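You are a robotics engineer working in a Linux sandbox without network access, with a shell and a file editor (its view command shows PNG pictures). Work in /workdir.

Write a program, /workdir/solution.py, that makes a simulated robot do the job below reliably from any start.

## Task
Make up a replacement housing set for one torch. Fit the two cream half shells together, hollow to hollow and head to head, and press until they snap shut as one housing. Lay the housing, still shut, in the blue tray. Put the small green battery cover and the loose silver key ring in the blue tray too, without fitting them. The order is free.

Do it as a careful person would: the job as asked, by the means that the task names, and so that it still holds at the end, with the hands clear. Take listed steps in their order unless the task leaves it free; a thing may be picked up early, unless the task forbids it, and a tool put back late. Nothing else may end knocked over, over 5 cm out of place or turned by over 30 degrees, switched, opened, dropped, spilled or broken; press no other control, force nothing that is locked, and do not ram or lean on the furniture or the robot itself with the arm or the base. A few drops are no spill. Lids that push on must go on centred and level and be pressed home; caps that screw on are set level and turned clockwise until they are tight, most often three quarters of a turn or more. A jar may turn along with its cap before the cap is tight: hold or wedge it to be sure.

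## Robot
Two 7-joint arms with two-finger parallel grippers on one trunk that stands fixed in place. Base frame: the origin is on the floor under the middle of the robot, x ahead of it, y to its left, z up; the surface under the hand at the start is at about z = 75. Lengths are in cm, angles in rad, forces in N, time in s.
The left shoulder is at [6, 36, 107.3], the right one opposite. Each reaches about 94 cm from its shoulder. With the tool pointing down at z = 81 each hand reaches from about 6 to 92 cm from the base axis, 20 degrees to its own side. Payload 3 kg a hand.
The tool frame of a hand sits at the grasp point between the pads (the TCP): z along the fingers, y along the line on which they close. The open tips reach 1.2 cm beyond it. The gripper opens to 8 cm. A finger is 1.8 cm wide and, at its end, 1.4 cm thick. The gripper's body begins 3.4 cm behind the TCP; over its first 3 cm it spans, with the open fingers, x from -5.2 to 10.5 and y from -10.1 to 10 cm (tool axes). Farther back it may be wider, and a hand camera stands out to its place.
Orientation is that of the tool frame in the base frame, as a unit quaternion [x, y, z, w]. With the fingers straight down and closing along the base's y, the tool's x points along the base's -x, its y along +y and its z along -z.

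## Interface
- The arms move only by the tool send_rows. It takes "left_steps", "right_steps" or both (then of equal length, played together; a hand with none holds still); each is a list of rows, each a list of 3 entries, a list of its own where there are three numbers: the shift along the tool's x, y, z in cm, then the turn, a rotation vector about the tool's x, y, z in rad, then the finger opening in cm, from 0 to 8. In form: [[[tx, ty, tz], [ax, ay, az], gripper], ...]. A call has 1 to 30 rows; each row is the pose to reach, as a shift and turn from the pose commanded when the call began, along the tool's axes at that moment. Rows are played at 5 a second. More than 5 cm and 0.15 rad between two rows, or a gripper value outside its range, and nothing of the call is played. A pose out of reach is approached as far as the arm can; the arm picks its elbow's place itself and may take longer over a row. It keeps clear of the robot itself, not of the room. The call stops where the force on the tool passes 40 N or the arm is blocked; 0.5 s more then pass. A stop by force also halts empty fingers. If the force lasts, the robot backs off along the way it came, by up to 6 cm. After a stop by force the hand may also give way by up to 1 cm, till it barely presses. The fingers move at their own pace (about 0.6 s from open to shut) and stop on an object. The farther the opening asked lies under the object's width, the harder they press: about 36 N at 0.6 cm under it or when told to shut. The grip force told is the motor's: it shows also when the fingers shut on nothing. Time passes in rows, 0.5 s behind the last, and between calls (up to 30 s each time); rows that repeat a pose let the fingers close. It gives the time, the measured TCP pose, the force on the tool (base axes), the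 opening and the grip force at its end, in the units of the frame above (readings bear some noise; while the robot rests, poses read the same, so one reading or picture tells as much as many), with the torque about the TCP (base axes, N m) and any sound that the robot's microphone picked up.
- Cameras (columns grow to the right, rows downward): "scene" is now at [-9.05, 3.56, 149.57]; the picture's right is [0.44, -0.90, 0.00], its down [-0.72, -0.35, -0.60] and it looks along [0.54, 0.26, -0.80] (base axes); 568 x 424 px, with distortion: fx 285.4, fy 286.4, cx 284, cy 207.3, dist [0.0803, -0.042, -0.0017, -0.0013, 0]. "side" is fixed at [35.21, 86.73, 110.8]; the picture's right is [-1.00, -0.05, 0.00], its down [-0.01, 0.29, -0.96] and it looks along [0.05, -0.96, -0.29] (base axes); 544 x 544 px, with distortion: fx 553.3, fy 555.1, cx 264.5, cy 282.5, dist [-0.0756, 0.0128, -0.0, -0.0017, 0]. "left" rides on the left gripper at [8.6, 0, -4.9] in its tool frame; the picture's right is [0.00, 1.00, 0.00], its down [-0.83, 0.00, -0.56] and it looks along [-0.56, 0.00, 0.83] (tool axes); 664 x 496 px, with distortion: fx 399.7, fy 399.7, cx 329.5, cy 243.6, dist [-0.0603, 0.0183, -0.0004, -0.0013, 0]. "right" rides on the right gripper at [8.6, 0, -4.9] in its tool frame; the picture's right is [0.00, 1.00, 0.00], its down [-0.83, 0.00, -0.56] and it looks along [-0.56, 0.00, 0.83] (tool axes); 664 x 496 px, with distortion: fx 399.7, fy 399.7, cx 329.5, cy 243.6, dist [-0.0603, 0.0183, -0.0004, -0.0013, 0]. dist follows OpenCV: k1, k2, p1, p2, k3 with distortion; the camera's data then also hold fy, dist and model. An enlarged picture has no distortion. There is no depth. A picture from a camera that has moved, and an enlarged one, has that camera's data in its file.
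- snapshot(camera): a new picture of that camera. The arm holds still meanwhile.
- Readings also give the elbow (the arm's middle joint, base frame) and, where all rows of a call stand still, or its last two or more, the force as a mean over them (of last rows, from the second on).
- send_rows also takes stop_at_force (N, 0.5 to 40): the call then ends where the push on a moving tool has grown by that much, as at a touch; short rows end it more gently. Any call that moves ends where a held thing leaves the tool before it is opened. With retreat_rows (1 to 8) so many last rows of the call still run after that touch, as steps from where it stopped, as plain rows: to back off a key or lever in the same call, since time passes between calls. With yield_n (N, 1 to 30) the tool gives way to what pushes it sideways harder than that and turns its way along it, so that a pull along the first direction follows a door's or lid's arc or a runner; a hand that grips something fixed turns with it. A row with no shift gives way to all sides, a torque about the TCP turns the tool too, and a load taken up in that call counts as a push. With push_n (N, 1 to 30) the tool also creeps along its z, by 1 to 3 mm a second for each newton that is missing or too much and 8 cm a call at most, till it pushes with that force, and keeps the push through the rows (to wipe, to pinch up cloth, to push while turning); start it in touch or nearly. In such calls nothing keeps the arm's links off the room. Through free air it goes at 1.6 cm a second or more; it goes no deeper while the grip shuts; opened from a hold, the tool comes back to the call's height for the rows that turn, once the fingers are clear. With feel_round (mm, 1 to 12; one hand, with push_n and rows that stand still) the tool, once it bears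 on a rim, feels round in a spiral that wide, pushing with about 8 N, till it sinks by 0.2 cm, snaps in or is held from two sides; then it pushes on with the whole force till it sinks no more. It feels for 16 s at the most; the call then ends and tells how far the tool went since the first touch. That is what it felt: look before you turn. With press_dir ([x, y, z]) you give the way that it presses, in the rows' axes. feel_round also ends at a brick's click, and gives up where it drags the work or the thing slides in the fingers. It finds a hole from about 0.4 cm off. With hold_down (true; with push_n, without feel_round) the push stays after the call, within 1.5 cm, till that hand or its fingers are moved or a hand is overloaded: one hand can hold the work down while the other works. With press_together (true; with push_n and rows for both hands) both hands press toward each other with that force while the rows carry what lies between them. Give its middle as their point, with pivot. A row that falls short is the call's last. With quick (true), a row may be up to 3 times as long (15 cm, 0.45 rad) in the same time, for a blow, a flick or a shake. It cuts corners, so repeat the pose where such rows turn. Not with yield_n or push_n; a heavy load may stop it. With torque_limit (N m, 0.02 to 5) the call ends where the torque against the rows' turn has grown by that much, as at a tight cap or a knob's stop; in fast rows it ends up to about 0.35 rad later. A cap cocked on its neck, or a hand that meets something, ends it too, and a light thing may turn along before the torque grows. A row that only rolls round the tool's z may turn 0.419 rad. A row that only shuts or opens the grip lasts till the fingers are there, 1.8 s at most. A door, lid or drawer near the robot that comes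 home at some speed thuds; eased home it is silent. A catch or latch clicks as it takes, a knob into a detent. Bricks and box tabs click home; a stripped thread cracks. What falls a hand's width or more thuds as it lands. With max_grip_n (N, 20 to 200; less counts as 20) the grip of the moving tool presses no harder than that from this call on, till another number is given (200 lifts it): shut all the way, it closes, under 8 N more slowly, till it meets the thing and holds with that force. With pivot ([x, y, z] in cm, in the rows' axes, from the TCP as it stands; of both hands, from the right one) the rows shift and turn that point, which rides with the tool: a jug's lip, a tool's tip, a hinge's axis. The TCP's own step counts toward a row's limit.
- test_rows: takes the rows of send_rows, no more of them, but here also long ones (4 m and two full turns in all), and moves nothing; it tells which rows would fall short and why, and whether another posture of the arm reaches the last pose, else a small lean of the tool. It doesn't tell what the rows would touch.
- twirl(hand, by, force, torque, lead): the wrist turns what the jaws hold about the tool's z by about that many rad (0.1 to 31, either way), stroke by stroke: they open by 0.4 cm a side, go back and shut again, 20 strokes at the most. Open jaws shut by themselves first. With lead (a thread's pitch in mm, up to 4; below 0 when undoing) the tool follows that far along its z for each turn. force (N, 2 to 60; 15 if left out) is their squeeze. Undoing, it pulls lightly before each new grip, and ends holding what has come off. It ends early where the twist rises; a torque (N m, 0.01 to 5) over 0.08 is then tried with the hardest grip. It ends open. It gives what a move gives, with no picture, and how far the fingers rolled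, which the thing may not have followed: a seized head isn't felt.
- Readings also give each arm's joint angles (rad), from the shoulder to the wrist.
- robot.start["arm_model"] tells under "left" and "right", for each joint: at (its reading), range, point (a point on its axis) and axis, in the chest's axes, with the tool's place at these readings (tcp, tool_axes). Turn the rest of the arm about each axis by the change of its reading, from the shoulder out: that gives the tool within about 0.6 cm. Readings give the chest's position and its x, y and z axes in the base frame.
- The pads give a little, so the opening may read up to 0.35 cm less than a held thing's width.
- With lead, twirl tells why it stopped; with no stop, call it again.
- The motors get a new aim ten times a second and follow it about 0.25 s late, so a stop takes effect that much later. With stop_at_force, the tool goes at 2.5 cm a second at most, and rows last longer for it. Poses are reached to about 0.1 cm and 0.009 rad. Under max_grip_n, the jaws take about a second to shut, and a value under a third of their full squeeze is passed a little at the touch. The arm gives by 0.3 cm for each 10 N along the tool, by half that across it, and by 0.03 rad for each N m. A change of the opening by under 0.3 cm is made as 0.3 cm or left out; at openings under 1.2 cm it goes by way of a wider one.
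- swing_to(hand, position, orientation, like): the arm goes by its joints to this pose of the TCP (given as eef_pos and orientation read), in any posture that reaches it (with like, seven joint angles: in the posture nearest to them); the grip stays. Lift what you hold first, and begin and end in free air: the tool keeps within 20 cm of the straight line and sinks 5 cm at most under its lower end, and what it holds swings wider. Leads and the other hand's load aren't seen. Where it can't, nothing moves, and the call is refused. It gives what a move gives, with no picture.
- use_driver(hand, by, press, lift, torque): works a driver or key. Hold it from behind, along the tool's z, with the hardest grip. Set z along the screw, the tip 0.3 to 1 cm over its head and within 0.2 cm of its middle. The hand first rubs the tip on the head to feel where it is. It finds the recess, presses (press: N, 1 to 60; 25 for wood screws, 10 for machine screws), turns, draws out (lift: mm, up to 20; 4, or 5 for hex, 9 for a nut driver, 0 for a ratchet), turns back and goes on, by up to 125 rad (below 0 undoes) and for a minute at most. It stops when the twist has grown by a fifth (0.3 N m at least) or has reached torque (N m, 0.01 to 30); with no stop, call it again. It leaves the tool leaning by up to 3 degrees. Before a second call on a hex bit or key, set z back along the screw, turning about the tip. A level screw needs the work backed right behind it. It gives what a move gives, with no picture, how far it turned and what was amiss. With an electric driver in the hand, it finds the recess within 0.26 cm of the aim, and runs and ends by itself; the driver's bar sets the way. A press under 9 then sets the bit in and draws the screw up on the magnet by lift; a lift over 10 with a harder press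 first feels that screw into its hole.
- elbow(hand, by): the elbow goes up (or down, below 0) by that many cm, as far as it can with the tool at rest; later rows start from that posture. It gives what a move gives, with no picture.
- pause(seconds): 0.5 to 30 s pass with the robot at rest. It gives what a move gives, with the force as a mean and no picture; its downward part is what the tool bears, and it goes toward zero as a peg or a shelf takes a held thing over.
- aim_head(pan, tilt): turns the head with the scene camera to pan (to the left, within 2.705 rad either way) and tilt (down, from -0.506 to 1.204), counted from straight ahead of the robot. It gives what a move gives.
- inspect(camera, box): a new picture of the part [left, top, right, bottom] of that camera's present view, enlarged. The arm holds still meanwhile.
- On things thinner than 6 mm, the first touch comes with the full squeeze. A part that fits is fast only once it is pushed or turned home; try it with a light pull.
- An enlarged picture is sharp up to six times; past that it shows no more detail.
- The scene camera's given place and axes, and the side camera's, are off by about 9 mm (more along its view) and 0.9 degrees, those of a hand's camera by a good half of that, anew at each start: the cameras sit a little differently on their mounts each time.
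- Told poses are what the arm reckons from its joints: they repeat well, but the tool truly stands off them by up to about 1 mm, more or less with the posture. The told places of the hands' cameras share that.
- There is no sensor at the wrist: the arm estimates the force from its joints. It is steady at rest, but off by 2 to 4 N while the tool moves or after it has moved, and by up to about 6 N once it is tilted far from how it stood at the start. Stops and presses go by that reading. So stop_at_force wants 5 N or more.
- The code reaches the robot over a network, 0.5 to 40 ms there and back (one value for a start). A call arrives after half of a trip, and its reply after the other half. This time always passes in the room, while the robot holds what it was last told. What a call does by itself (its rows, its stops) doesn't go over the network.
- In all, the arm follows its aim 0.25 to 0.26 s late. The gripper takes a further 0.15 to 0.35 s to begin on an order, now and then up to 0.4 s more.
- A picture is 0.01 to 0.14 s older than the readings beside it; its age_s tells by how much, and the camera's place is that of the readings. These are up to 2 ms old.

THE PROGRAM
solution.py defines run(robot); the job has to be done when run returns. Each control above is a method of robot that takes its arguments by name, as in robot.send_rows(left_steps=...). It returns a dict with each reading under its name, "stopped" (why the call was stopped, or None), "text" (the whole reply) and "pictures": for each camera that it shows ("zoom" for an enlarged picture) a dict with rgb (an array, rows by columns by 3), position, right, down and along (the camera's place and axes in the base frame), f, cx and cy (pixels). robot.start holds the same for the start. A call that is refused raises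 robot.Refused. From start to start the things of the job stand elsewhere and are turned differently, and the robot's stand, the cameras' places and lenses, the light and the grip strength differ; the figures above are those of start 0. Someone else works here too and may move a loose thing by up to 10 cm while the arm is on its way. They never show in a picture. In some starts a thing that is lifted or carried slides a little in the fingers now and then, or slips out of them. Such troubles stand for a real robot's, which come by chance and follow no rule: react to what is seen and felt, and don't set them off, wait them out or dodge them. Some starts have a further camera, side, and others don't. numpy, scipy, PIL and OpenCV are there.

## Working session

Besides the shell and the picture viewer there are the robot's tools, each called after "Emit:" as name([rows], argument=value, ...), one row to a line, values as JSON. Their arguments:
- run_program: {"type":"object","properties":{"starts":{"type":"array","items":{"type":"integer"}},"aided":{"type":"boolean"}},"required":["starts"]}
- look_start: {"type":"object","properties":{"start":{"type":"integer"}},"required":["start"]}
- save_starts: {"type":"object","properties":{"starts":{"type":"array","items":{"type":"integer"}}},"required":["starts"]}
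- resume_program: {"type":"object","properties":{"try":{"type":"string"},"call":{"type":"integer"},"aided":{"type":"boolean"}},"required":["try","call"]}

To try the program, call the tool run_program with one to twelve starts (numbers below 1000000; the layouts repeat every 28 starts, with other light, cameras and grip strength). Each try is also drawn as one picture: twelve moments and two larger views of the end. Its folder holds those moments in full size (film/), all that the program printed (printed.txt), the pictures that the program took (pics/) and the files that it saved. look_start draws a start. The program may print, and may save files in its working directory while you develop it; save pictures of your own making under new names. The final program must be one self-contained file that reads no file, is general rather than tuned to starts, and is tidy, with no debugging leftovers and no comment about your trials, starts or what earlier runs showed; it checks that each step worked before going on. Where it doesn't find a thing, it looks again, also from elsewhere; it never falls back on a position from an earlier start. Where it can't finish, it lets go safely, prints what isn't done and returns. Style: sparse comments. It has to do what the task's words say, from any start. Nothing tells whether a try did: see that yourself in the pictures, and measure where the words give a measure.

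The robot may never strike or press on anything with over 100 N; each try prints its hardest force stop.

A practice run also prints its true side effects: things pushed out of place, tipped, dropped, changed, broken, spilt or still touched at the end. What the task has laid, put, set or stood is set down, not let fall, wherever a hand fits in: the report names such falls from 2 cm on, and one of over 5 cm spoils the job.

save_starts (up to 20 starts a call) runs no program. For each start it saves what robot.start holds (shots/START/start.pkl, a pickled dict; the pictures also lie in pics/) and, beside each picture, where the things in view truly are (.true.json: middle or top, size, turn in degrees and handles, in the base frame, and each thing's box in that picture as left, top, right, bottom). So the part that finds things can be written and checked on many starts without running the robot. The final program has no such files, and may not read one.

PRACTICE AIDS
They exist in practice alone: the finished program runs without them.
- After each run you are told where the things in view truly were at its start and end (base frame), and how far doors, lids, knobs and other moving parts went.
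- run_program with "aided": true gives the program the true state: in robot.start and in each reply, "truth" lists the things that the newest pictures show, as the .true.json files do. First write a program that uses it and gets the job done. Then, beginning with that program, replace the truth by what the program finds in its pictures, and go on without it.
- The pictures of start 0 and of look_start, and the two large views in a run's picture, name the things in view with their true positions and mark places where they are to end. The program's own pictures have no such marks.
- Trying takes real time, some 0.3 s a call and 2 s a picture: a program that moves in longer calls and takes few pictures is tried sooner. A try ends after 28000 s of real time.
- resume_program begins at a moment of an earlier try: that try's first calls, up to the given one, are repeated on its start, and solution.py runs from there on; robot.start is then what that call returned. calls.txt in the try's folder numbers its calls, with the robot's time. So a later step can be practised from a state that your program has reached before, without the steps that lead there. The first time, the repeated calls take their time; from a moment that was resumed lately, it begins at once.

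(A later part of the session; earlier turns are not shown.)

```bash
cd /workdir; cat src/e_job.py
```

```text
class Trouble(Exception):
    """A step has failed; the cost is taken from the patience left for the thing in hand."""

    def __init__(self, why, cost=2):
        super().__init__(why)
        self.cost = cost


# Where the camera looks, from how far, and the hand's yaw and lean.
SURVEY = [((44, -25), 33, 0.0, 0.6), ((60, -26), 30, 1.3, 0.45), ((58, -5), 30, 0.5, 0.15),
          ((46, 19), 38, 0.15, 0.3), ((58, 20), 42, 0.15, 0.0), ((42, -2), 30, 2.4, 0.6)]
CLOSE_UPS = [((46, -16), 18, 3.1, 0.1), ((46, -14), 17, 1.0, 0.0)]
FURTHER = [((33, -30), 30, 2.6, 0.0), ((54, -42), 36, 2.6, 0.6), ((70, -16), 34, 2.9, 0.5), ((60, 2), 32, 3.2, 0.6),
           ((38, 22), 40, 2.6, 0.45), ((32, 6), 36, 1.6, 0.5), ((50, -14), 40, -0.8, 0.6)]
OTHER_SIDES = np.array([2.2, np.pi, -2.2])
PARTS = ('housing', 'cover', 'ring')
HALF_SIZE = {'upper': (3.3, 1.8), 'lower': (3.3, 1.8), 'housing': (3.3, 1.9), 'cover': (1.9, 0.7), 'ring': (2.0, 1.4)}
CHAIN = 2.8

# turn: of the closing line from the thing's y; at: point in the thing's x and y; tips: height over the floor, or a preload.
Grip = collections.namedtuple('Grip', 'turn at opening widths tips cost')
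END_GRIP = Grip(np.pi / 2, (-0.03, -0.12), 7.4, (5.9, 6.5), 0.1, 0)
SIDE_GRIPS = [Grip(0, (-0.7, 0.15), 4.8, (2.2, 3.6), 0.1, 0), Grip(0, (2.0, -0.15), 3.8, (1.2, 3), 0.1, 1)]
GRIPS = {
    'housing': [Grip(np.pi / 2, (-0.03, -0.15), 7.8, (5.9, 6.6), 0.7, 0), Grip(0, (-0.7, 0.15), 4.6, (2.2, 3.5), 0.4, 2),
                Grip(0, (2.0, -0.15), 3.6, (1.8, 3), 0.4, 3)],
    'cover': [Grip(0, (x, 0), 2.8, (0.8, 1.5), -0.15, 2 * abs(x)) for x in (0, -1, 1)]
    + [Grip(np.pi / 2, (0, 0), 4.8, (3, 3.9), -0.15, 3)],
    'ring': [Grip(a, (0, 0), 3.9, (2, 2.8), -0.1, 3 * abs(a)) for a in (0, -0.5, 0.5, -1, 1, 1.5)]}
# held: the thing's pose in the hand; hang: its depth under the TCP; origin: the hand's pose as it took it.
Load = collections.namedtuple('Load', 'name grip held hang origin')
CARRY_GRIP = 20
TIPPING = -1.3  # the way a half is tipped over, from the arm's bearing


def high_grips(upper, floor):
    """Grips for an upper half that rests on something: by its ends, level with its rim, else by its sides."""
    tail, middle, head = upper.place([(x, -0.15, 0) for x in (-3.2, 0, 3.1)])[:, 2] - floor
    leaning = middle < 0.9
    tips = max(min(tail + 0.15 - 0.25 * leaning, head + 0.8), 0.5) if upper.R[2, 2] > 0 else max(tail - 0.6, 1.35)
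    downhill = -np.sign(upper.R[2, 1])
    ends = [Grip(np.pi / 2, (-0.03, downhill * aside - 0.15), 7.9, (5.5, 6.7), tips, cost)
            for aside, cost in ((0.6 * leaning, 0), (0.3, 0.3))]
    return ends + [Grip(0, (0, 0), 5.0, (1.2, 3.6), max(middle, 0.6), 0.6)]


class Bench:
    """Knows where the things lie, and takes the right hand among them."""

    def __init__(self, robot):
        self.robot, self.arm = robot, Arm(robot, 'right')
        self.top, self.front = 75.0, 30.0
        self.press = np.zeros((0, 3))
        self.places = {}
        self.leads = {}
        self.load = None

    @property
    def shut(self):
        return 'snap' in self.arm.heard

    def clearance(self, p, R):
        """Room between the hand and the bench press, seen from above."""
        if not len(self.press):
            return 99.0
        points = Pose(hand_down(heading(R[:, 1]) - np.pi / 2), p - 6 * R[:, 2]).local(self.press)
        wrist = flat_distance(self.press, p - 16 * R[:, 2]) - 7
        return min(box_distance(points, (2.2, 10.3)).min(), box_distance(points, (8, 2), (2.7, 0)).min(), wrist.min())

    def comfort(self, pose):
        """The least of the margins, in cm, that a pose leaves the arm; up to 3."""
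        p, R = pose.t, pose.R
        return min(self.clearance(p, R), 10 * (2.7 - abs(self.arm.twist(p, R))), 3 * self.arm.reach(p, R), 3)

    def merit(self, pose):
        twist = self.arm.twist(pose.t, pose.R)
        return self.comfort(pose) - 0.05 * (abs(twist - self.arm.twist(self.arm.p, self.arm.R)) + abs(twist))

    def outlines(self, *but):
        return [pose.place(box_outline(HALF_SIZE[name], 0, 8)) for name, pose in self.places.items()
                if name not in (*but, 'tray')]

    def tray_walls(self):
        return [self.places['tray'].place(box_outline(half, 0, 24)) for half in (TRAY_INSIDE, TRAY_RIM, TRAY_OUTSIDE)]

    def finger_room(self, pose, opening, *but):
        """Room between the open fingers and the tray's walls or the other things."""
        inside, *rim = self.tray_walls()
        low, high = np.vstack(self.outlines(*but) + [inside]), np.vstack(rim)
        return min(box_distance(pose.local(low), (0.9, opening / 2 + 1.5)).min(),
                   box_distance(pose.local(high), (1.2, opening / 2 + 2.5)).min())

    def off_rim(self, point):
        return abs(box_distance(self.places['tray'].local(point), TRAY_RIM))

    def brink(self, point):
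        """How far a point lies within the strip from which a falling thing might leave the bench."""
        return max(self.front + 8 - point[0], 0)

    def in_tray(self, point):
        return 'tray' in self.places and box_distance(self.places['tray'].local(point), TRAY_INSIDE) < 0

    def floor(self, point):
        return self.top + TRAY_FLOOR * self.in_tray(point)

    def go(self, p, R=None, **options):
        if not self.arm.move(p, R, **options):
            raise Trouble(self.arm.stopped or 'a pose is out of reach', 1 if self.dropped() else 3)

    def rise(self, height, step=2.5):
        if self.arm.p[2] < height - 0.2:
            self.go(at_height(self.arm.p, height), step=step)

    def travel(self, p, R, **options):
        """Bows the way to keep off the press and the tray's walls and, with a load, to pass over bare bench."""
        below = self.outlines(self.load.name) if self.load else []

        def hazard(q, Q):
            risk = max(2.5 - self.clearance(q, Q), 0) + 3 * max(-self.arm.reach(q, Q), 0)
            if self.load:
                risk += 0.3 * self.brink(q) + 0.2 * sum(max(3.5 - flat_distance(points, q).min(), 0) for points in below)
                if q[2] - self.load.hang < self.top + TRAY_HEIGHT:
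                    risk += 3 * max(7 - self.off_rim(q), 0)
            return risk

        def cost(bow):
            return 0.05 * abs(bow) + 10 * np.mean([hazard(*pose) for pose in self.arm.path(p, R, 2.0, bow)])

        far = flat_distance(p, self.arm.p) > 8
        self.go(p, R, bow=min((0, 3, -3, 6, -6, 10, -10), key=cost) if far else 0, **options)

    def untangle(self):
        """Brings the elbow back on top where it has swung out."""
        arm = self.arm
        if abs(arm.joints[2]) > 1.0 and not self.load:
            log('UNTANGLE', arm.joints)
            p, R = at_height((50, -24), self.top + 26), hand_down(1.0)
            arm.move(at_height(arm.p, max(arm.p[2], self.top + 14)))
            arm.move(p, R)
            arm.read(self.robot.swing_to(hand='right', position=p.tolist(), like=[0.27, 0, 0, 2.3, 0, 0.9, -0.73],
                                         orientation=Rot.from_matrix(R).as_quat().tolist()))

    def candidates(self, view, kind):
        if kind == 'tray':
            return find_trays(view, self.top)
        if kind == 'cover':
            return find_covers(view, self.top)
        if kind == 'shell':
            return [pose for pose in find_shells(view, self.top + 0.8 * self.shut)
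                    if not len(self.press) or flat_distance(self.press, pose.t).min() > 3]
        rings = find_rings(view, self.top)
        for ring in rings:
            marks, share = self.torch_marks(view, ring)
            ring.score -= 0.5 if marks.sum() > 150 else 0.25 * (share < 0.9)
        return rings

    def torch_marks(self, view, ring):
        shells = [pose for name, pose in self.places.items() if name in ('upper', 'lower', 'housing')]
        marks, share = white_bodies(view, ring, shells)
        return marks & (not self.in_tray(ring.t)), share

    def hangs_on_torch(self, view, ring):
        """Gloss on the bench moves with the camera; a torch stays where it is."""
        marks = self.torch_marks(view, ring)[0]
        if marks.sum() > 100:
            marks &= self.torch_marks(self.hover(ring.t, self.arm.yaw + OTHER_SIDES), ring)[0]
        log('marks', ring.t, marks.sum())
        return marks.sum() > 100

    def take_in(self, views):
        """Lists for each kind of thing the places where the views show one, best first."""
        for kind in ('tray', 'shell', 'cover', 'ring'):
            found = [pose for view in views for pose in self.candidates(view, kind)]
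            leads = self.leads[kind] = []
            for pose in sorted(found, key=lambda pose: -pose.score):
                if all(flat_distance(pose.t, lead.t) > 2.0 for lead in leads) and self.arm.reach(pose.t, hand_down(0)) > -5:
                    leads.append(pose)
            if kind != 'shell' and leads and (kind == 'tray' or kind not in self.places):
                self.places[kind] = leads[0]

    def overlook(self, stations):
        views = []
        self.untangle()
        self.rise(self.top + 14)
        for spot, distance, yaw, lean in stations:
            pose = self.arm.aim(at_height(spot, self.top), distance, yaw, lean)
            if self.clearance(pose.t, pose.R) > 1:
                self.arm.move(pose.t, pose.R, rest=3)
                views.append(self.arm.look())
        return views

    def survey(self):
        left = Arm(self.robot, 'left')
        left.move(left.p + [-12, 0, 0])
        left.move([24, 52, 108])
        views = self.overlook(SURVEY + CLOSE_UPS)
        self.arm.mount, self.top, count = calibrate(views, self.top)
        log('cal', self.arm.mount, round(self.top, 3), count, self.arm.cast)
        self.press, self.front = find_press(views, self.top), find_front(views, self.top)
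        log('front', self.front)
        self.take_in(views)
        if 'tray' not in self.places:
            self.find_tray()
        log({k: [(p.t[:2].round(1).tolist(), round(float(p.score), 2)) for p in v] for k, v in self.leads.items()}, self.press.min(0), self.press.max(0))

    def find_tray(self):
        for stations in (SURVEY, FURTHER):
            self.take_in(self.overlook(stations))
            if self.leads['tray']:
                return
        raise Trouble('the tray is not to be found', 10)

    def hover(self, target, yaws, distance=21):
        self.untangle()
        self.arm.opening = 8
        self.rise(self.top + 9)
        poses = [self.arm.aim(at_height(target, self.top), distance, yaw, lean) for yaw in yaws for lean in (0.3, 0.1)]
        goal = max(poses, key=lambda pose: self.merit(pose) + abs(pose.R[2, 0]))
        if self.comfort(goal) > -3:
            self.travel(goal.t, goal.R, rest=3)
        return self.arm.look()

    def identify(self, view, kind, pose):
        if kind != 'shell':
            return None if kind == 'ring' and self.hangs_on_torch(view, pose) else kind, pose
        close = self.arm.zoom(pose.t, 4.5)
        if self.shut:
            fit = fit_housing(close, pose, self.floor(pose.t))
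            log('housing', fit.t, eul(fit.R), round(fit.score, 2), spy(self, 'housing'))
            return 'housing', fit if fit.score > 0.6 else pose
        name, pose = fit_shell(close, pose, self.floor(pose.t))
        log('fit', name, pose.t, eul(pose.R), round(pose.score, 2), spy(self, name or 'upper'))
        return name, pose

    def examine(self, kind, lead, wanted):
        """Looks at a place from close by, from either side if need be, and notes what lies there or near it."""
        yaws = heading(lead.R[:, 0]) + (np.pi / 2 if kind == 'shell' else 0) + np.array([0, np.pi])
        for last_look in (False, True):
            view = self.hover(lead.t, yaws)
            seen = set()
            for pose in sorted(self.candidates(view, kind), key=lambda pose: flat_distance(pose.t, lead.t))[:3]:
                name, pose = self.identify(view, kind, pose)
                if name and name not in seen:
                    self.places[name] = pose
                    seen.add(name)
                if name == wanted:
                    break
            if wanted in seen:
                if last_look or flat_distance(self.places[wanted].t, lead.t) < 5:
                    return True
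                lead = self.places[wanted]
            elif seen and wanted not in self.places:
                return False
            else:
                yaws = self.arm.yaw + OTHER_SIDES
        return False

    def locate(self, name):
        kind = name if name in ('cover', 'ring') else 'shell'
        last = self.places.get(name)
        if last and self.examine(kind, last, name):
            return self.places[name]
        for stations in ([SURVEY, FURTHER] if last else [None, SURVEY, FURTHER]):
            if stations:
                self.take_in(self.overlook(stations))
            taken = [pose.t for other, pose in self.places.items() if other not in (name, 'tray')]

            def promise(lead):
                known = any(flat_distance(lead.t, p) < 1 for p in taken)
                return lead.score - known - (0.01 * flat_distance(lead.t, last.t) if last else 0)

            for lead in sorted(self.leads[kind][:4], key=promise, reverse=True):
                if self.examine(kind, lead, name):
                    return self.places[name]
        raise Trouble(f'the {name} is not to be found', 10)


class Job(Bench):
    def __init__(self, robot):
        super().__init__(robot)
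        self.laid = set()
        self.tray_doubted = False
        self.missed = None
        self.failures = collections.Counter()

    def grip_pose(self, thing, grip, side):
        yaw = heading(thing.R[:, 0]) + grip.turn + side * np.pi
        spot = thing.place([*grip.at, 0])
        return Pose(hand_down(yaw), at_height(spot, self.floor(thing.t) + TIP))

    def choose_grip(self, name, thing, grips, bonus=lambda side: 0, beneath=()):
        """The best grip and its side; None where the fingers have no room."""
        options = []
        for grip, side in itertools.product(grips, (0, 1)):
            pose = self.grip_pose(thing, grip, side)
            room = self.finger_room(pose, grip.opening, name, *beneath)
            if room > 0 and self.comfort(pose) > -3:
                cost = grip.cost + 0.4 * self.failures[name, grip.turn, grip.cost]
                options.append((min(room, 0.5) - cost + 0.5 * self.merit(pose) + bonus(side), grip, side))
        return max(options, key=lambda option: option[0])[1:] if options else None

    def way_out(self, name, thing):
        """The slide that leaves most room for a grip, and squeezes the thing against nothing."""
        grip = GRIPS.get(name, [END_GRIP])[0]
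        near = np.vstack(self.outlines(name) + self.tray_walls() + [self.press])

        def worth(way):
            stages = [Pose(thing.R, thing.t + s * way) for s in np.linspace(0, 1, 6)]
            rooms = [min(box_distance(pose.local(near), HALF_SIZE[name]).min(), 0.8) for pose in stages]
< truncated lines 312-377 >
...ps * UP, rest=1)
        arm.jaws(0, 7, max_grip_n=CARRY_GRIP)
        log(' grip', arm.p - goal.t, arm.force, arm.gap, self.robot.n)
        self.load = Load(name, grip, arm.pose.inverse() @ thing, arm.p[2] - self.floor(thing.t), arm.pose)
        self.check_load()
        arm.shift(1.5 * UP, step=0.3, rest=1)
        self.check_load()
        self.failures.clear()

    def check_load(self):
        low, high = self.load.grip.widths
        if not low < self.arm.gap < high or self.dropped():
            raise Trouble(f'the {self.load.name} is not held')

    def dropped(self):
        return self.arm.gap < 0.3 or 'left the tool' in (self.arm.stopped or '')

    def set_down(self):
        """Lowers the load until it is borne, lets go, and gives the height at which it was borne."""
        arm, load = self.arm, self.load
        level = self.floor(arm.p) + load.hang
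        arm.move(at_height(arm.p, level + 0.5), step=0.5, stop_at_force=8)
        if not arm.stopped:
            arm.shift(-2.4 * UP, step=0.1, stop_at_force=5)
        log(' down', round(arm.p[2] - level, 2), arm.force, arm.gap)
        self.check_load()
        height = arm.p[2] - level
        self.places[load.name] = arm.pose @ load.held
        arm.jaws(min(arm.gap + 0.7, 8), 5)
        self.load = None
        self.go(arm.p + 5 * UP, step=1.0)
        return height

    def put_back(self, why):
        origin = self.load.origin
        self.travel(at_height(origin.t, self.arm.p[2]), origin.R, step=3.0)
        self.set_down()
        raise Trouble(why)

    def let_go(self):
        """Frees the hand after a trouble, and lifts it clear."""
        arm = self.arm
        if self.load:
            self.places[self.load.name] = arm.pose @ self.load.held
            low = self.load.grip.widths[0]
            if not self.dropped() and (arm.gap > low or arm.p[2] < self.top + self.load.hang + 0.8):
                with contextlib.suppress(Trouble):
                    self.set_down()
        self.load = None
        arm.jaws(min(arm.gap + 0.7, 8), 2)
        arm.move(at_height(arm.p, max(arm.p[2], self.top + 10)), step=2.0)
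        arm.jaws(8, 3)

    def see_in_hand(self):
        arm = self.arm
        shell = arm.pose @ self.load.held
        view = arm.zoom(shell.t + 0.5 * UP, 3.3)
        view.clear[:] = 1
        fit = fit_pose(view, UPPER, shell, [0.1, 0.3, 0.2, 0.1, 0.05, 0.05], reaches=COARSE,
                       hidden=lambda points: abs(arm.pose.local(points)[:, 1]) > arm.gap / 2 - 0.1)
        log('  in hand', arm.gap, (shell.inverse() @ fit).t, eul(shell.R.T @ fit.R), round(fit.score, 2))
        if fit.score < 0.6 or angle_between(fit.R, shell.R) > 0.25:
            self.put_back('the upper half has shifted in the fingers')
        self.load = self.load._replace(held=arm.pose.inverse() @ fit)

    def mating_pose(self):
        lower = self.places['lower']
        roll = Rot.from_matrix(lower.R).as_euler('ZYX')[2] - CUP_RESTS[0][1]
        if abs(roll) > 0.15:
            lower = Pose(lower.R @ turn('x', -roll), lower.t + 1.15 * roll * lower.R[:, 1])
        return lower @ self.load.held.inverse()

    def approach_lower(self):
        """Carries the upper half to just beyond the lower one, where the camera sees both."""
        arm, lower, goal = self.arm, self.places['lower'], self.mating_pose()
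        spot = at_height(goal.t - 4.5 * goal.R[:, 0], self.top + TIP + 2.4)
        line = self.places['tray'].local(np.linspace(arm.p, spot, 30))
        spot[2] += 2.2 * (box_distance(line, TRAY_OUTSIDE).min() < 6.5)
        self.rise(spot[2], step=0.6)
        self.travel(spot, goal.R, step=2.5, rest=3)
        self.check_load()
        name, fit = fit_shell(arm.zoom(lower.t, 3.8), lower, self.top)
        log('lower', name, fit.t, eul(fit.R), round(fit.score, 2), spy(self, 'lower'))
        if name != 'lower' or fit.score < 0.7:
            self.put_back('the lower half has moved')
        self.places['lower'] = fit

    def press_home(self, goal, slack):
        """Presses, ever harder, if the halves meet at the height at which their pins should."""
        arm = self.arm
        self.go(at_height(goal.t, max(arm.p[2] - 1, goal.t[2] + 1.2)), goal.R, step=2.0)
        self.go(goal.t + 0.5 * UP, goal.R, step=0.4, stop_at_force=8)
        arm.settle(goal.t + 0.5 * UP, goal.R)
        arm.shift(-0.8 * UP, step=0.06, stop_at_force=5)
        say(self, 'touch', goal)
        self.check_load()
        if not arm.stopped or not -slack < arm.p[2] - goal.t[2] < 0.35:
            return
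        for force in (10, 16, 20, 24, 27, 30):
            arm.stay(8, push_n=force, max_grip_n=CARRY_GRIP if force < 15 else 200)
            say(self, force, goal)
            if self.shut or arm.stopped:
                break
        for _ in range(5):
            if self.shut or arm.stopped:
                break
            arm.shift(-0.2 * UP, step=0.04, rest=2)
            say(self, 'more', goal)

    def open_spot(self, near):
        """Where there is room to turn a half over, and whether the near place will do as well."""
        things = np.vstack(self.outlines('upper') + [self.press])

        def worth(spot):
            lane = spot + np.outer([-12, -6, 0, 5, 10], along(self.arm.bearing(spot) + TIPPING))
            room = min(min(flat_distance(things, q).min() for q in lane), self.off_rim(lane).min() - 7)
            return min(room, 6) - 0.02 * flat_distance(spot, near) - 20 * self.in_tray(spot) - 0.5 * max(spot[0] - 54, 0) - self.brink(spot - [2, 0, 0])

        spots = [at_height(xy, self.top) for xy in itertools.product(np.arange(40, 53, 3), np.arange(-42, -9, 3))]
        return max(spots, key=worth), worth(at_height(near, self.top)) > max(map(worth, spots)) - 1.5

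    def move_aside(self, upper, spot):
        """Lays the upper half at an open spot, its head to the robot's right."""
        floor = self.floor(upper.t)
        if upper.t[2] - floor > (1.6 if upper.R[2, 2] < 0 else 0.25):
            choice = self.choose_grip('upper', upper, high_grips(upper, floor), beneath=HALF_SIZE)
        else:
            choice = self.choose_grip('upper', upper, SIDE_GRIPS)
        if not choice or sum(self.failures.values()) > 3:
            self.failures.clear()
            return self.drag('upper', upper)
        self.pick('upper', upper, *choice)
        R = turn('z', self.arm.bearing(spot) + TIPPING - heading(upper.R[:, 0])) @ self.arm.R
        self.rise(self.top + self.load.hang + (TRAY_HEIGHT + 0.6 if self.off_rim(self.arm.p) < 9 else 2.4), step=0.8)
        self.travel(at_height(spot - R @ self.load.held.t, self.arm.p[2]), R, step=2.5)
        self.set_down()

    def turn_over(self, upper):
        """Stands a half that lies hollow up on its head, takes a new hold, and lays it down on its rim."""
        arm, yaw = self.arm, heading(upper.R[:, 0])
        arm.opening = SIDE_GRIPS[0].opening
        self.travel(at_height(upper.place([-1.5, 0, 0]), self.top + 9), hand_down(yaw, -0.47))
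        for depth, first, last in ((-0.42, -0.47, 1.1), (0.9, -0.6, 0.75)):
            spot = upper.place([-1.5, 0, depth])
            self.go(spot + 1.5 * UP, hand_down(yaw, first), step=1.5)
            self.go(spot, step=0.4, stop_at_force=8)
            arm.jaws(0, 7, max_grip_n=CARRY_GRIP)
            log(' tipping', arm.gap, arm.p, spy(self, 'upper'))
            self.load = Load('upper', SIDE_GRIPS[0], arm.pose.inverse() @ upper, spot[2] - self.top, arm.pose)
            self.check_load()
            shell = self.load.held.place(UPPER.reshape(-1, 3))
            for lean in np.linspace(first, last, 5)[1:]:
                R = hand_down(yaw, lean)
                self.go(at_height(spot, self.top + 0.6 - (shell @ R.T)[:, 2].min()), R, step=0.7)
            arm.shift(-1.2 * UP, step=0.1, stop_at_force=5)
            log(' tipped', arm.p, arm.force, arm.gap, spy(self, 'upper'))
            upper = self.places['upper'] = arm.pose @ self.load.held
            arm.jaws(SIDE_GRIPS[0].opening, 5)
            self.load = None
        self.go(arm.p + 10 * UP, step=2.0)

    def ready_halves(self):
        """Brings the upper half to lie dome up and free, and gives the side from which to take it."""
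        for _ in range(6):
            if self.shut:
                raise Trouble('the halves have snapped shut on the way', 0)
            upper = self.locate('upper')
            flat = upper.R[2, 2] > 0.995 and abs(upper.t[2] - self.floor(upper.t)) < 0.2
            if flat and self.choose_grip('upper', upper, [END_GRIP]):
                lower = self.locate('lower')

                def suits_lower(side):
                    pose = self.grip_pose(lower, END_GRIP, side)
                    beyond = Pose(pose.R, pose.t - 4.5 * pose.R[:, 0])
                    return (0.5 * min(self.comfort(pose), self.comfort(beyond)) - 0.2 * self.brink(beyond.t)
                            - 0.02 * flat_distance(beyond.t, upper.t))

                choice = self.choose_grip('upper', upper, [END_GRIP], suits_lower)
                if choice:
                    return choice[1]
            spot, there = self.open_spot(upper.t)
            facing = abs(wrap(heading(upper.R[:, 0]) - self.arm.bearing(upper.t) - TIPPING)) < 0.35
            if upper.R[2, 2] < -0.85 and there and facing:
                self.turn_over(upper)
            else:
                self.move_aside(upper, spot)
        raise Trouble('the upper half does not come to lie dome up', 6)

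    def note_housing(self):
        if 'upper' in self.places:
            self.places['housing'] = self.places.pop('lower', self.places.pop('upper'))

    def close_housing(self):
        side = self.ready_halves()
        self.pick('upper', self.places['upper'], END_GRIP, side)
        for slack in (0, 0.05, 0.15):
            self.approach_lower()
            self.see_in_hand()
            goal = self.mating_pose()
            self.press_home(goal, slack)
            if self.shut:
                self.note_housing()
                self.load = self.load._replace(name='housing', hang=goal.t[2] - self.top, origin=goal)
            self.check_load()
            self.go(at_height(self.arm.p, goal.t[2] + 1.3), step=0.3, max_grip_n=CARRY_GRIP)
            self.check_load()
            if self.shut:
                return
        self.put_back('the halves did not snap shut')

    def spot_in_tray(self):
        """The hand's pose that leaves most room to the walls, the press and what lies in the tray."""
        tray, load = self.places['tray'], self.load
        outline = load.held.place(box_outline(HALF_SIZE[load.name], 0, 4))
        others = self.outlines(load.name)

        def worth(pose):
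            thing = pose @ load.held
            room = min([self.finger_room(pose, load.grip.widths[1] + 0.5, load.name),
                        -box_distance(tray.local(pose.place(outline)), TRAY_INSIDE).max()]
                       + [box_distance(thing.local(points), HALF_SIZE[load.name]).min() for points in others])
            aside = abs(tray.local(pose.t)[0]) if load.name == 'housing' else room
            return 4 * min(room, 1.0) + self.merit(pose) + 0.2 * aside - 0.1 * self.brink(pose.t)

        spots = itertools.product(np.arange(-4, 4.1), np.arange(-6, 6.1), np.arange(4) * np.pi / 2)
        return max((Pose(hand_down(heading(tray.R[:, 0]) + yaw), tray.place([x, y, 0])) for x, y, yaw in spots), key=worth)

    def lay(self):
        arm, tray, name = self.arm, self.places['tray'], self.load.name
        goal = self.spot_in_tray()
        over = self.top + self.load.hang + TRAY_HEIGHT + 0.6
        self.rise(over, step=0.8)
        chain = CHAIN if name == 'ring' and not self.in_tray(arm.p) else 0
        self.travel(at_height(goal.t, over), goal.R, step=2.0 if chain else 3.0, rest=3,
                    hop=lambda q: chain * np.clip(1.75 - self.off_rim(q) / 2, 0, 1))
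        self.check_load()
        log('tray', tray.t, tray.local(goal.t), round(self.clearance(goal.t, goal.R), 1), spy(self, 'tray'))
        if not self.tray_doubted and not tray_stands(arm.look(), tray, [self.places[other] for other in self.laid]):
            self.tray_doubted = True
            with contextlib.suppress(Trouble):
                self.put_back('')
            self.let_go()
            self.find_tray()
            raise Trouble('the tray has moved')
        self.tray_doubted = False
        load = self.load
        if self.set_down() < -0.8 and load.grip is END_GRIP:
            arm.heard = ''
            self.places.update(upper=self.places.pop('housing'), lower=load.origin @ load.held)
            raise Trouble('the lower half stayed behind')
        self.laid.add(name)

    def deliver(self, name):
        if name == 'housing' and not self.shut:
            self.close_housing()
            return self.lay()
        if name == 'housing':
            self.note_housing()
        for _ in range(3):
            thing = self.locate(name)
            choice = self.choose_grip(name, thing, GRIPS[name])
            if choice:
                self.pick(name, thing, *choice)
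                return self.lay()
            self.drag(name, thing)
        raise Trouble(f'the fingers have no room beside the {name}', 10)

    def persist(self, name):
        patience = 20
        while patience > 0 and name not in self.laid:
            try:
                self.deliver(name)
            except (Trouble, self.robot.Refused) as trouble:
                print('Trying again:', trouble)
                log('TROUBLE', trouble, self.robot.n, self.arm.p)
                patience -= getattr(trouble, 'cost', 5)
                self.let_go()

    def seen_in_tray(self):
        tray, seen = self.places['tray'], set()
        yaws = np.arange(8) * np.pi / 4
        for _ in range(3):
            view = self.hover(tray.t, yaws, 24)
            for name in set(PARTS) - seen:
                found = self.candidates(view, 'shell' if name == 'housing' else name)
                log('check', name, [(p.t.round(1), round(p.score, 2)) for p in found if self.in_tray(p.t)])
                if any(self.in_tray(pose.t) for pose in found) and (self.shut or name != 'housing'):
                    seen.add(name)
            if len(seen) == len(PARTS):
                break
            yaws = yaws[abs(wrap(yaws - self.arm.yaw)) > 0.9]
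        return seen

    def work(self):
        self.survey()
        for _ in range(2):
            for name in PARTS:
                self.persist(name)
            self.laid = self.seen_in_tray()
            if len(self.laid) == len(PARTS):
                return


def run(robot):
    job = Job(wrap_robot(robot))
    try:
        job.work()
    except (Trouble, robot.Refused) as trouble:
        print('Stopped:', trouble)
        job.let_go()
    if not job.shut:
        print('Not done: the halves are not snapped together.')
    for name in sorted(set(PARTS) - job.laid):
        print(f'Not done: the {name} is not seen in the tray.')
```

```bash
cd /workdir; sed -n 305,382p src/e_job.py; cat src/c_arm.py
```

```text
        """The slide that leaves most room for a grip, and squeezes the thing against nothing."""
        grip = GRIPS.get(name, [END_GRIP])[0]
        near = np.vstack(self.outlines(name) + self.tray_walls() + [self.press])

        def worth(way):
            stages = [Pose(thing.R, thing.t + s * way) for s in np.linspace(0, 1, 6)]
            rooms = [min(box_distance(pose.local(near), HALF_SIZE[name]).min(), 0.8) for pose in stages]
            grip_room = self.finger_room(self.grip_pose(stages[-1], grip, 0), grip.opening, name)
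            risk = 3 * (rooms[0] - min(rooms)) + self.brink(stages[-1].t) * (not self.in_tray(thing.t))
            return min(grip_room, 1) + np.mean(rooms) - risk - 0.05 * np.linalg.norm(way)

        return max((length * along(a) for length in (2, 3.5, 5, 7) for a in np.arange(16) * np.pi / 8), key=worth)

    def drag(self, name, thing):
        """Slides a thing out into the open under the shut finger tips."""
        arm, way = self.arm, self.way_out(name, thing)
        spot = at_height(thing.t + 0.4 * along(heading(way)), self.floor(thing.t) + TIP)

        def worth(pose):
            room = min(self.finger_room(Pose(pose.R, pose.t + s * way), 0, name) for s in (0, 0.5, 1))
            return 5 * min(room, 0.5) + self.merit(pose)

        goal = max((Pose(hand_down(yaw), spot) for yaw in np.arange(12) * np.pi / 6), key=worth)
        log('drag', name, thing.t, way, self.finger_room(goal, 0, name), spy(self, name))
        arm.opening = 0
        self.travel(spot + 6 * UP, goal.R)
        arm.move(spot + 3.2 * UP, step=1.0, stop_at_force=8)
        if not arm.stopped:
            arm.shift(-3.5 * UP, step=0.15, stop_at_force=5)
        log(' on', arm.p - spot, arm.force)
        if arm.p[2] < spot[2] + 3.2:
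            arm.shift(way, step=0.3, push_n=5)
            self.places[name] = Pose(thing.R, thing.t + way)
        self.rise(self.top + 7)
        arm.jaws(8, 1)

    def refind(self, name, thing):
        """The last look before a grasp, with the fingers already above the thing."""
        view, floor = self.arm.zoom(thing.t + 0.5 * UP * (name == 'upper'), 3.6), self.floor(thing.t)
        if name in ('upper', 'housing'):
            fit = fit_dome(view, thing) if name == 'upper' else fit_housing(view, thing, floor)
            found = [fit] if fit.score > 0.7 and fit.R[:, 0] @ thing.R[:, 0] > 0.9 else []
        else:
            find = find_covers if name == 'cover' else find_rings
            found = [Pose(thing.R, pose.t) for pose in find(view, floor, centre=thing.t, half=4)]
        for pose in found:
            if flat_distance(pose.t, thing.t) < 1.5:
                return pose
        if self.missed is not None and flat_distance(self.missed, thing.t) < 0.6:
            return thing
        self.missed = thing.t
        raise Trouble(f'the {name} is not seen where it lay')

    def pick(self, name, thing, grip, side):
        arm = self.arm
        goal = self.grip_pose(thing, grip, side)
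        arm.opening = grip.opening
        self.travel(goal.t + 7 * UP, goal.R)
        if self.off_rim(thing.t) > 5.5 and (name != 'upper' or grip is END_GRIP):
            self.go(goal.t + 3.2 * UP, goal.R, step=2.0, rest=3)
            thing = self.places[name] = self.refind(name, thing)
        log('pick', name, thing.t, eul(thing.R), grip.cost, side, spy(self, name))
        self.failures[name, grip.turn, grip.cost] += 1
        goal = self.grip_pose(thing, grip, side)
        above = goal.t + max(grip.tips, 0.5) * UP
        self.go(above, goal.R, step=0.5, stop_at_force=8)
        arm.settle(above, goal.R, within=0.05)
        if grip.tips < 0.5:
            arm.shift(-1.0 * UP, step=0.07, stop_at_force=5)
            log(' touch', arm.p - goal.t, arm.force)
            if abs(arm.p[2] - goal.t[2]) > 0.25:
                raise Trouble(f'the fingers did not reach the bench beside the {name}')
            arm.shift(grip.tips * UP, rest=1)
        arm.jaws(0, 7, max_grip_n=CARRY_GRIP)
        log(' grip', arm.p - goal.t, arm.force, arm.gap, self.robot.n)
        self.load = Load(name, grip, arm.pose.inverse() @ thing, arm.p[2] - self.floor(thing.t), arm.pose)
        self.check_load()
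        arm.shift(1.5 * UP, step=0.3, rest=1)


class Arm:
    def __init__(self, robot, name):
        self.robot, self.name = robot, name
        self.mount = np.zeros(6)
        self.cast = colour_cast(robot.start['pictures'][name]['rgb'])
        self.heard = ''
        self.read(robot.start)
        self.opening = min(self.gap, 8.0)

    def read(self, reply):
        self.p = np.array(reply[self.name + '_eef_pos'], float)
        self.R = Rot.from_quat(reply[self.name + '_orientation']).as_matrix()
        self.gap = reply[self.name + '_finger_gap']
        self.force = np.array(reply[self.name + '_force'], float)
        self.joints = reply[self.name + '_joint angles']
        self.stopped = reply['stopped']
        self.heard += ' '.join(line for line in reply['text'].splitlines() if line.startswith('heard'))

    @property
    def pose(self):
        return Pose(self.R, self.p)

    @property
    def yaw(self):
        return heading(self.R[:, 1]) - np.pi / 2

    def send(self, steps, **options):
        rows = [[np.asarray(d, float).tolist(), np.asarray(w, float).tolist(), float(self.opening)] for d, w in steps]
        self.read(self.robot.send_rows(**{self.name + '_steps': rows}, **options))

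    def bearing(self, p):
        return heading(p - SHOULDER[self.name])

    def twist(self, p, R):
        """How far from the middle of its range the wrist stands in this pose."""
        return wrap(heading(R[:, 1]) - np.pi / 2 - self.bearing(p) - 0.785)

    def reach(self, p, R):
        """How far, in cm, the arm is from being fully stretched or folded in this pose."""
        flange = p - 21 * R[:, 2] - SHOULDER[self.name]
        span = np.hypot(flange @ R[:, 2], np.linalg.norm(np.cross(flange, R[:, 2])) - 8.8)
        return min(71 - span, span - 21)

    def path(self, p, R, step, bow=0.0):
        """Poses on the way to a goal, bowed sideways, and turning the way that the wrist's range allows."""
        sweep = wrap(heading(R[:, 1]) - heading(self.R[:, 1]))
        if abs(sweep) > 0.3:
            now = self.twist(self.p, self.R)
            now += 2 * np.pi * round((-self.joints[6] - 0.785 - now) / (2 * np.pi))
            sweep = self.twist(p, R) + self.bearing(p) - now - self.bearing(self.p)
        tilt = Rot.from_matrix(self.R.T @ turn('z', -sweep) @ R).as_rotvec()
        aside = bow * along(heading(p - self.p) + np.pi / 2)
        length = np.hypot(np.linalg.norm(p - self.p), np.pi * bow)
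        n = int(max(length / step, (abs(sweep) + np.linalg.norm(tilt)) / 0.135)) + 1
        return [(self.p + (p - self.p) * s + aside * np.sin(np.pi * s),
                 turn('z', sweep * s) @ self.R @ Rot.from_rotvec(tilt * s).as_matrix())
                for s in np.arange(1, n + 1) / n]

    def at(self, p, R, within=0.4, angle=0.04):
        return np.linalg.norm(self.p - p) < within and angle_between(self.R, R) < angle

    def move(self, p, R=None, step=4.0, rest=0, bow=0.0, hop=lambda q: 0, **options):
        p, R = np.array(p, float), self.R if R is None else R
        path = [(q + hop(q) * UP, Q) for q, Q in self.path(p, R, step, bow)]
        for _ in range(3):
            while path:
                part = list(itertools.takewhile(lambda q: angle_between(self.R, q[1]) < 2.8, path[:30 - rest]))
                path = path[len(part):]
                steps = [(self.R.T @ (q - self.p), Rot.from_matrix(self.R.T @ Q).as_rotvec()) for q, Q in part]
                self.send(steps + steps[-1:] * (0 if path else rest), **options)
                if self.stopped:
                    return False
                if not self.at(*part[-1], 0.8, 0.013):
                    break
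            if self.at(p, R):
                return True
            path = self.path(p, R, step)
        return False

    def settle(self, p, R, within=0.03):
        for _ in range(4):
            if self.stopped or self.at(p, R, within, 0.008):
                break
            self.move(p, R, step=1.0, rest=1)

    def shift(self, d, step=1.0, rest=0, **options):
        n = min(int(np.linalg.norm(d) / step) + 1, 30 - rest)
        steps = [(self.R.T @ d * k / n, np.zeros(3)) for k in range(1, n + 1)]
        self.send(steps + steps[-1:] * rest, **options)

    def stay(self, rows, **options):
        self.send([(np.zeros(3), np.zeros(3))] * rows, **options)

    def jaws(self, opening, rows=4, **options):
        self.opening = opening
        self.stay(rows, **options)

    def aim(self, target, distance, yaw, lean):
        R = hand_down(yaw, lean)
        return Pose(R, target - R @ (distance * CAM_ALONG + CAM_AT))

    def view(self, pic):
        view = View(pic, self.mount, self.cast)
        view.hide_hand(self.pose, self.gap, self.opening == 0)
        return view

    def look(self):
        return self.view(self.robot.snapshot(camera=self.name)['pictures'][self.name])

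    def zoom(self, target, half):
        lens = self.robot.start['pictures'][self.name]
        q = self.R.T @ (target - self.p) - CAM_AT
        depth = max(q @ CAM_ALONG, 1.0)
        middle = np.array([q[1], q @ np.cross(CAM_ALONG, [0, 1, 0])]) * lens['f'] / depth + [lens['cx'], lens['cy']]
        size = np.array(lens['rgb'].shape[1::-1])
        span = np.minimum(half * lens['f'] / depth * size / size[1], size / 2)
        middle = np.clip(middle, span, size - span)
        box = np.r_[middle - span, middle + span].astype(int).tolist()
        return self.view(self.robot.inspect(camera=self.name, box=box)['pictures']['zoom'])
```

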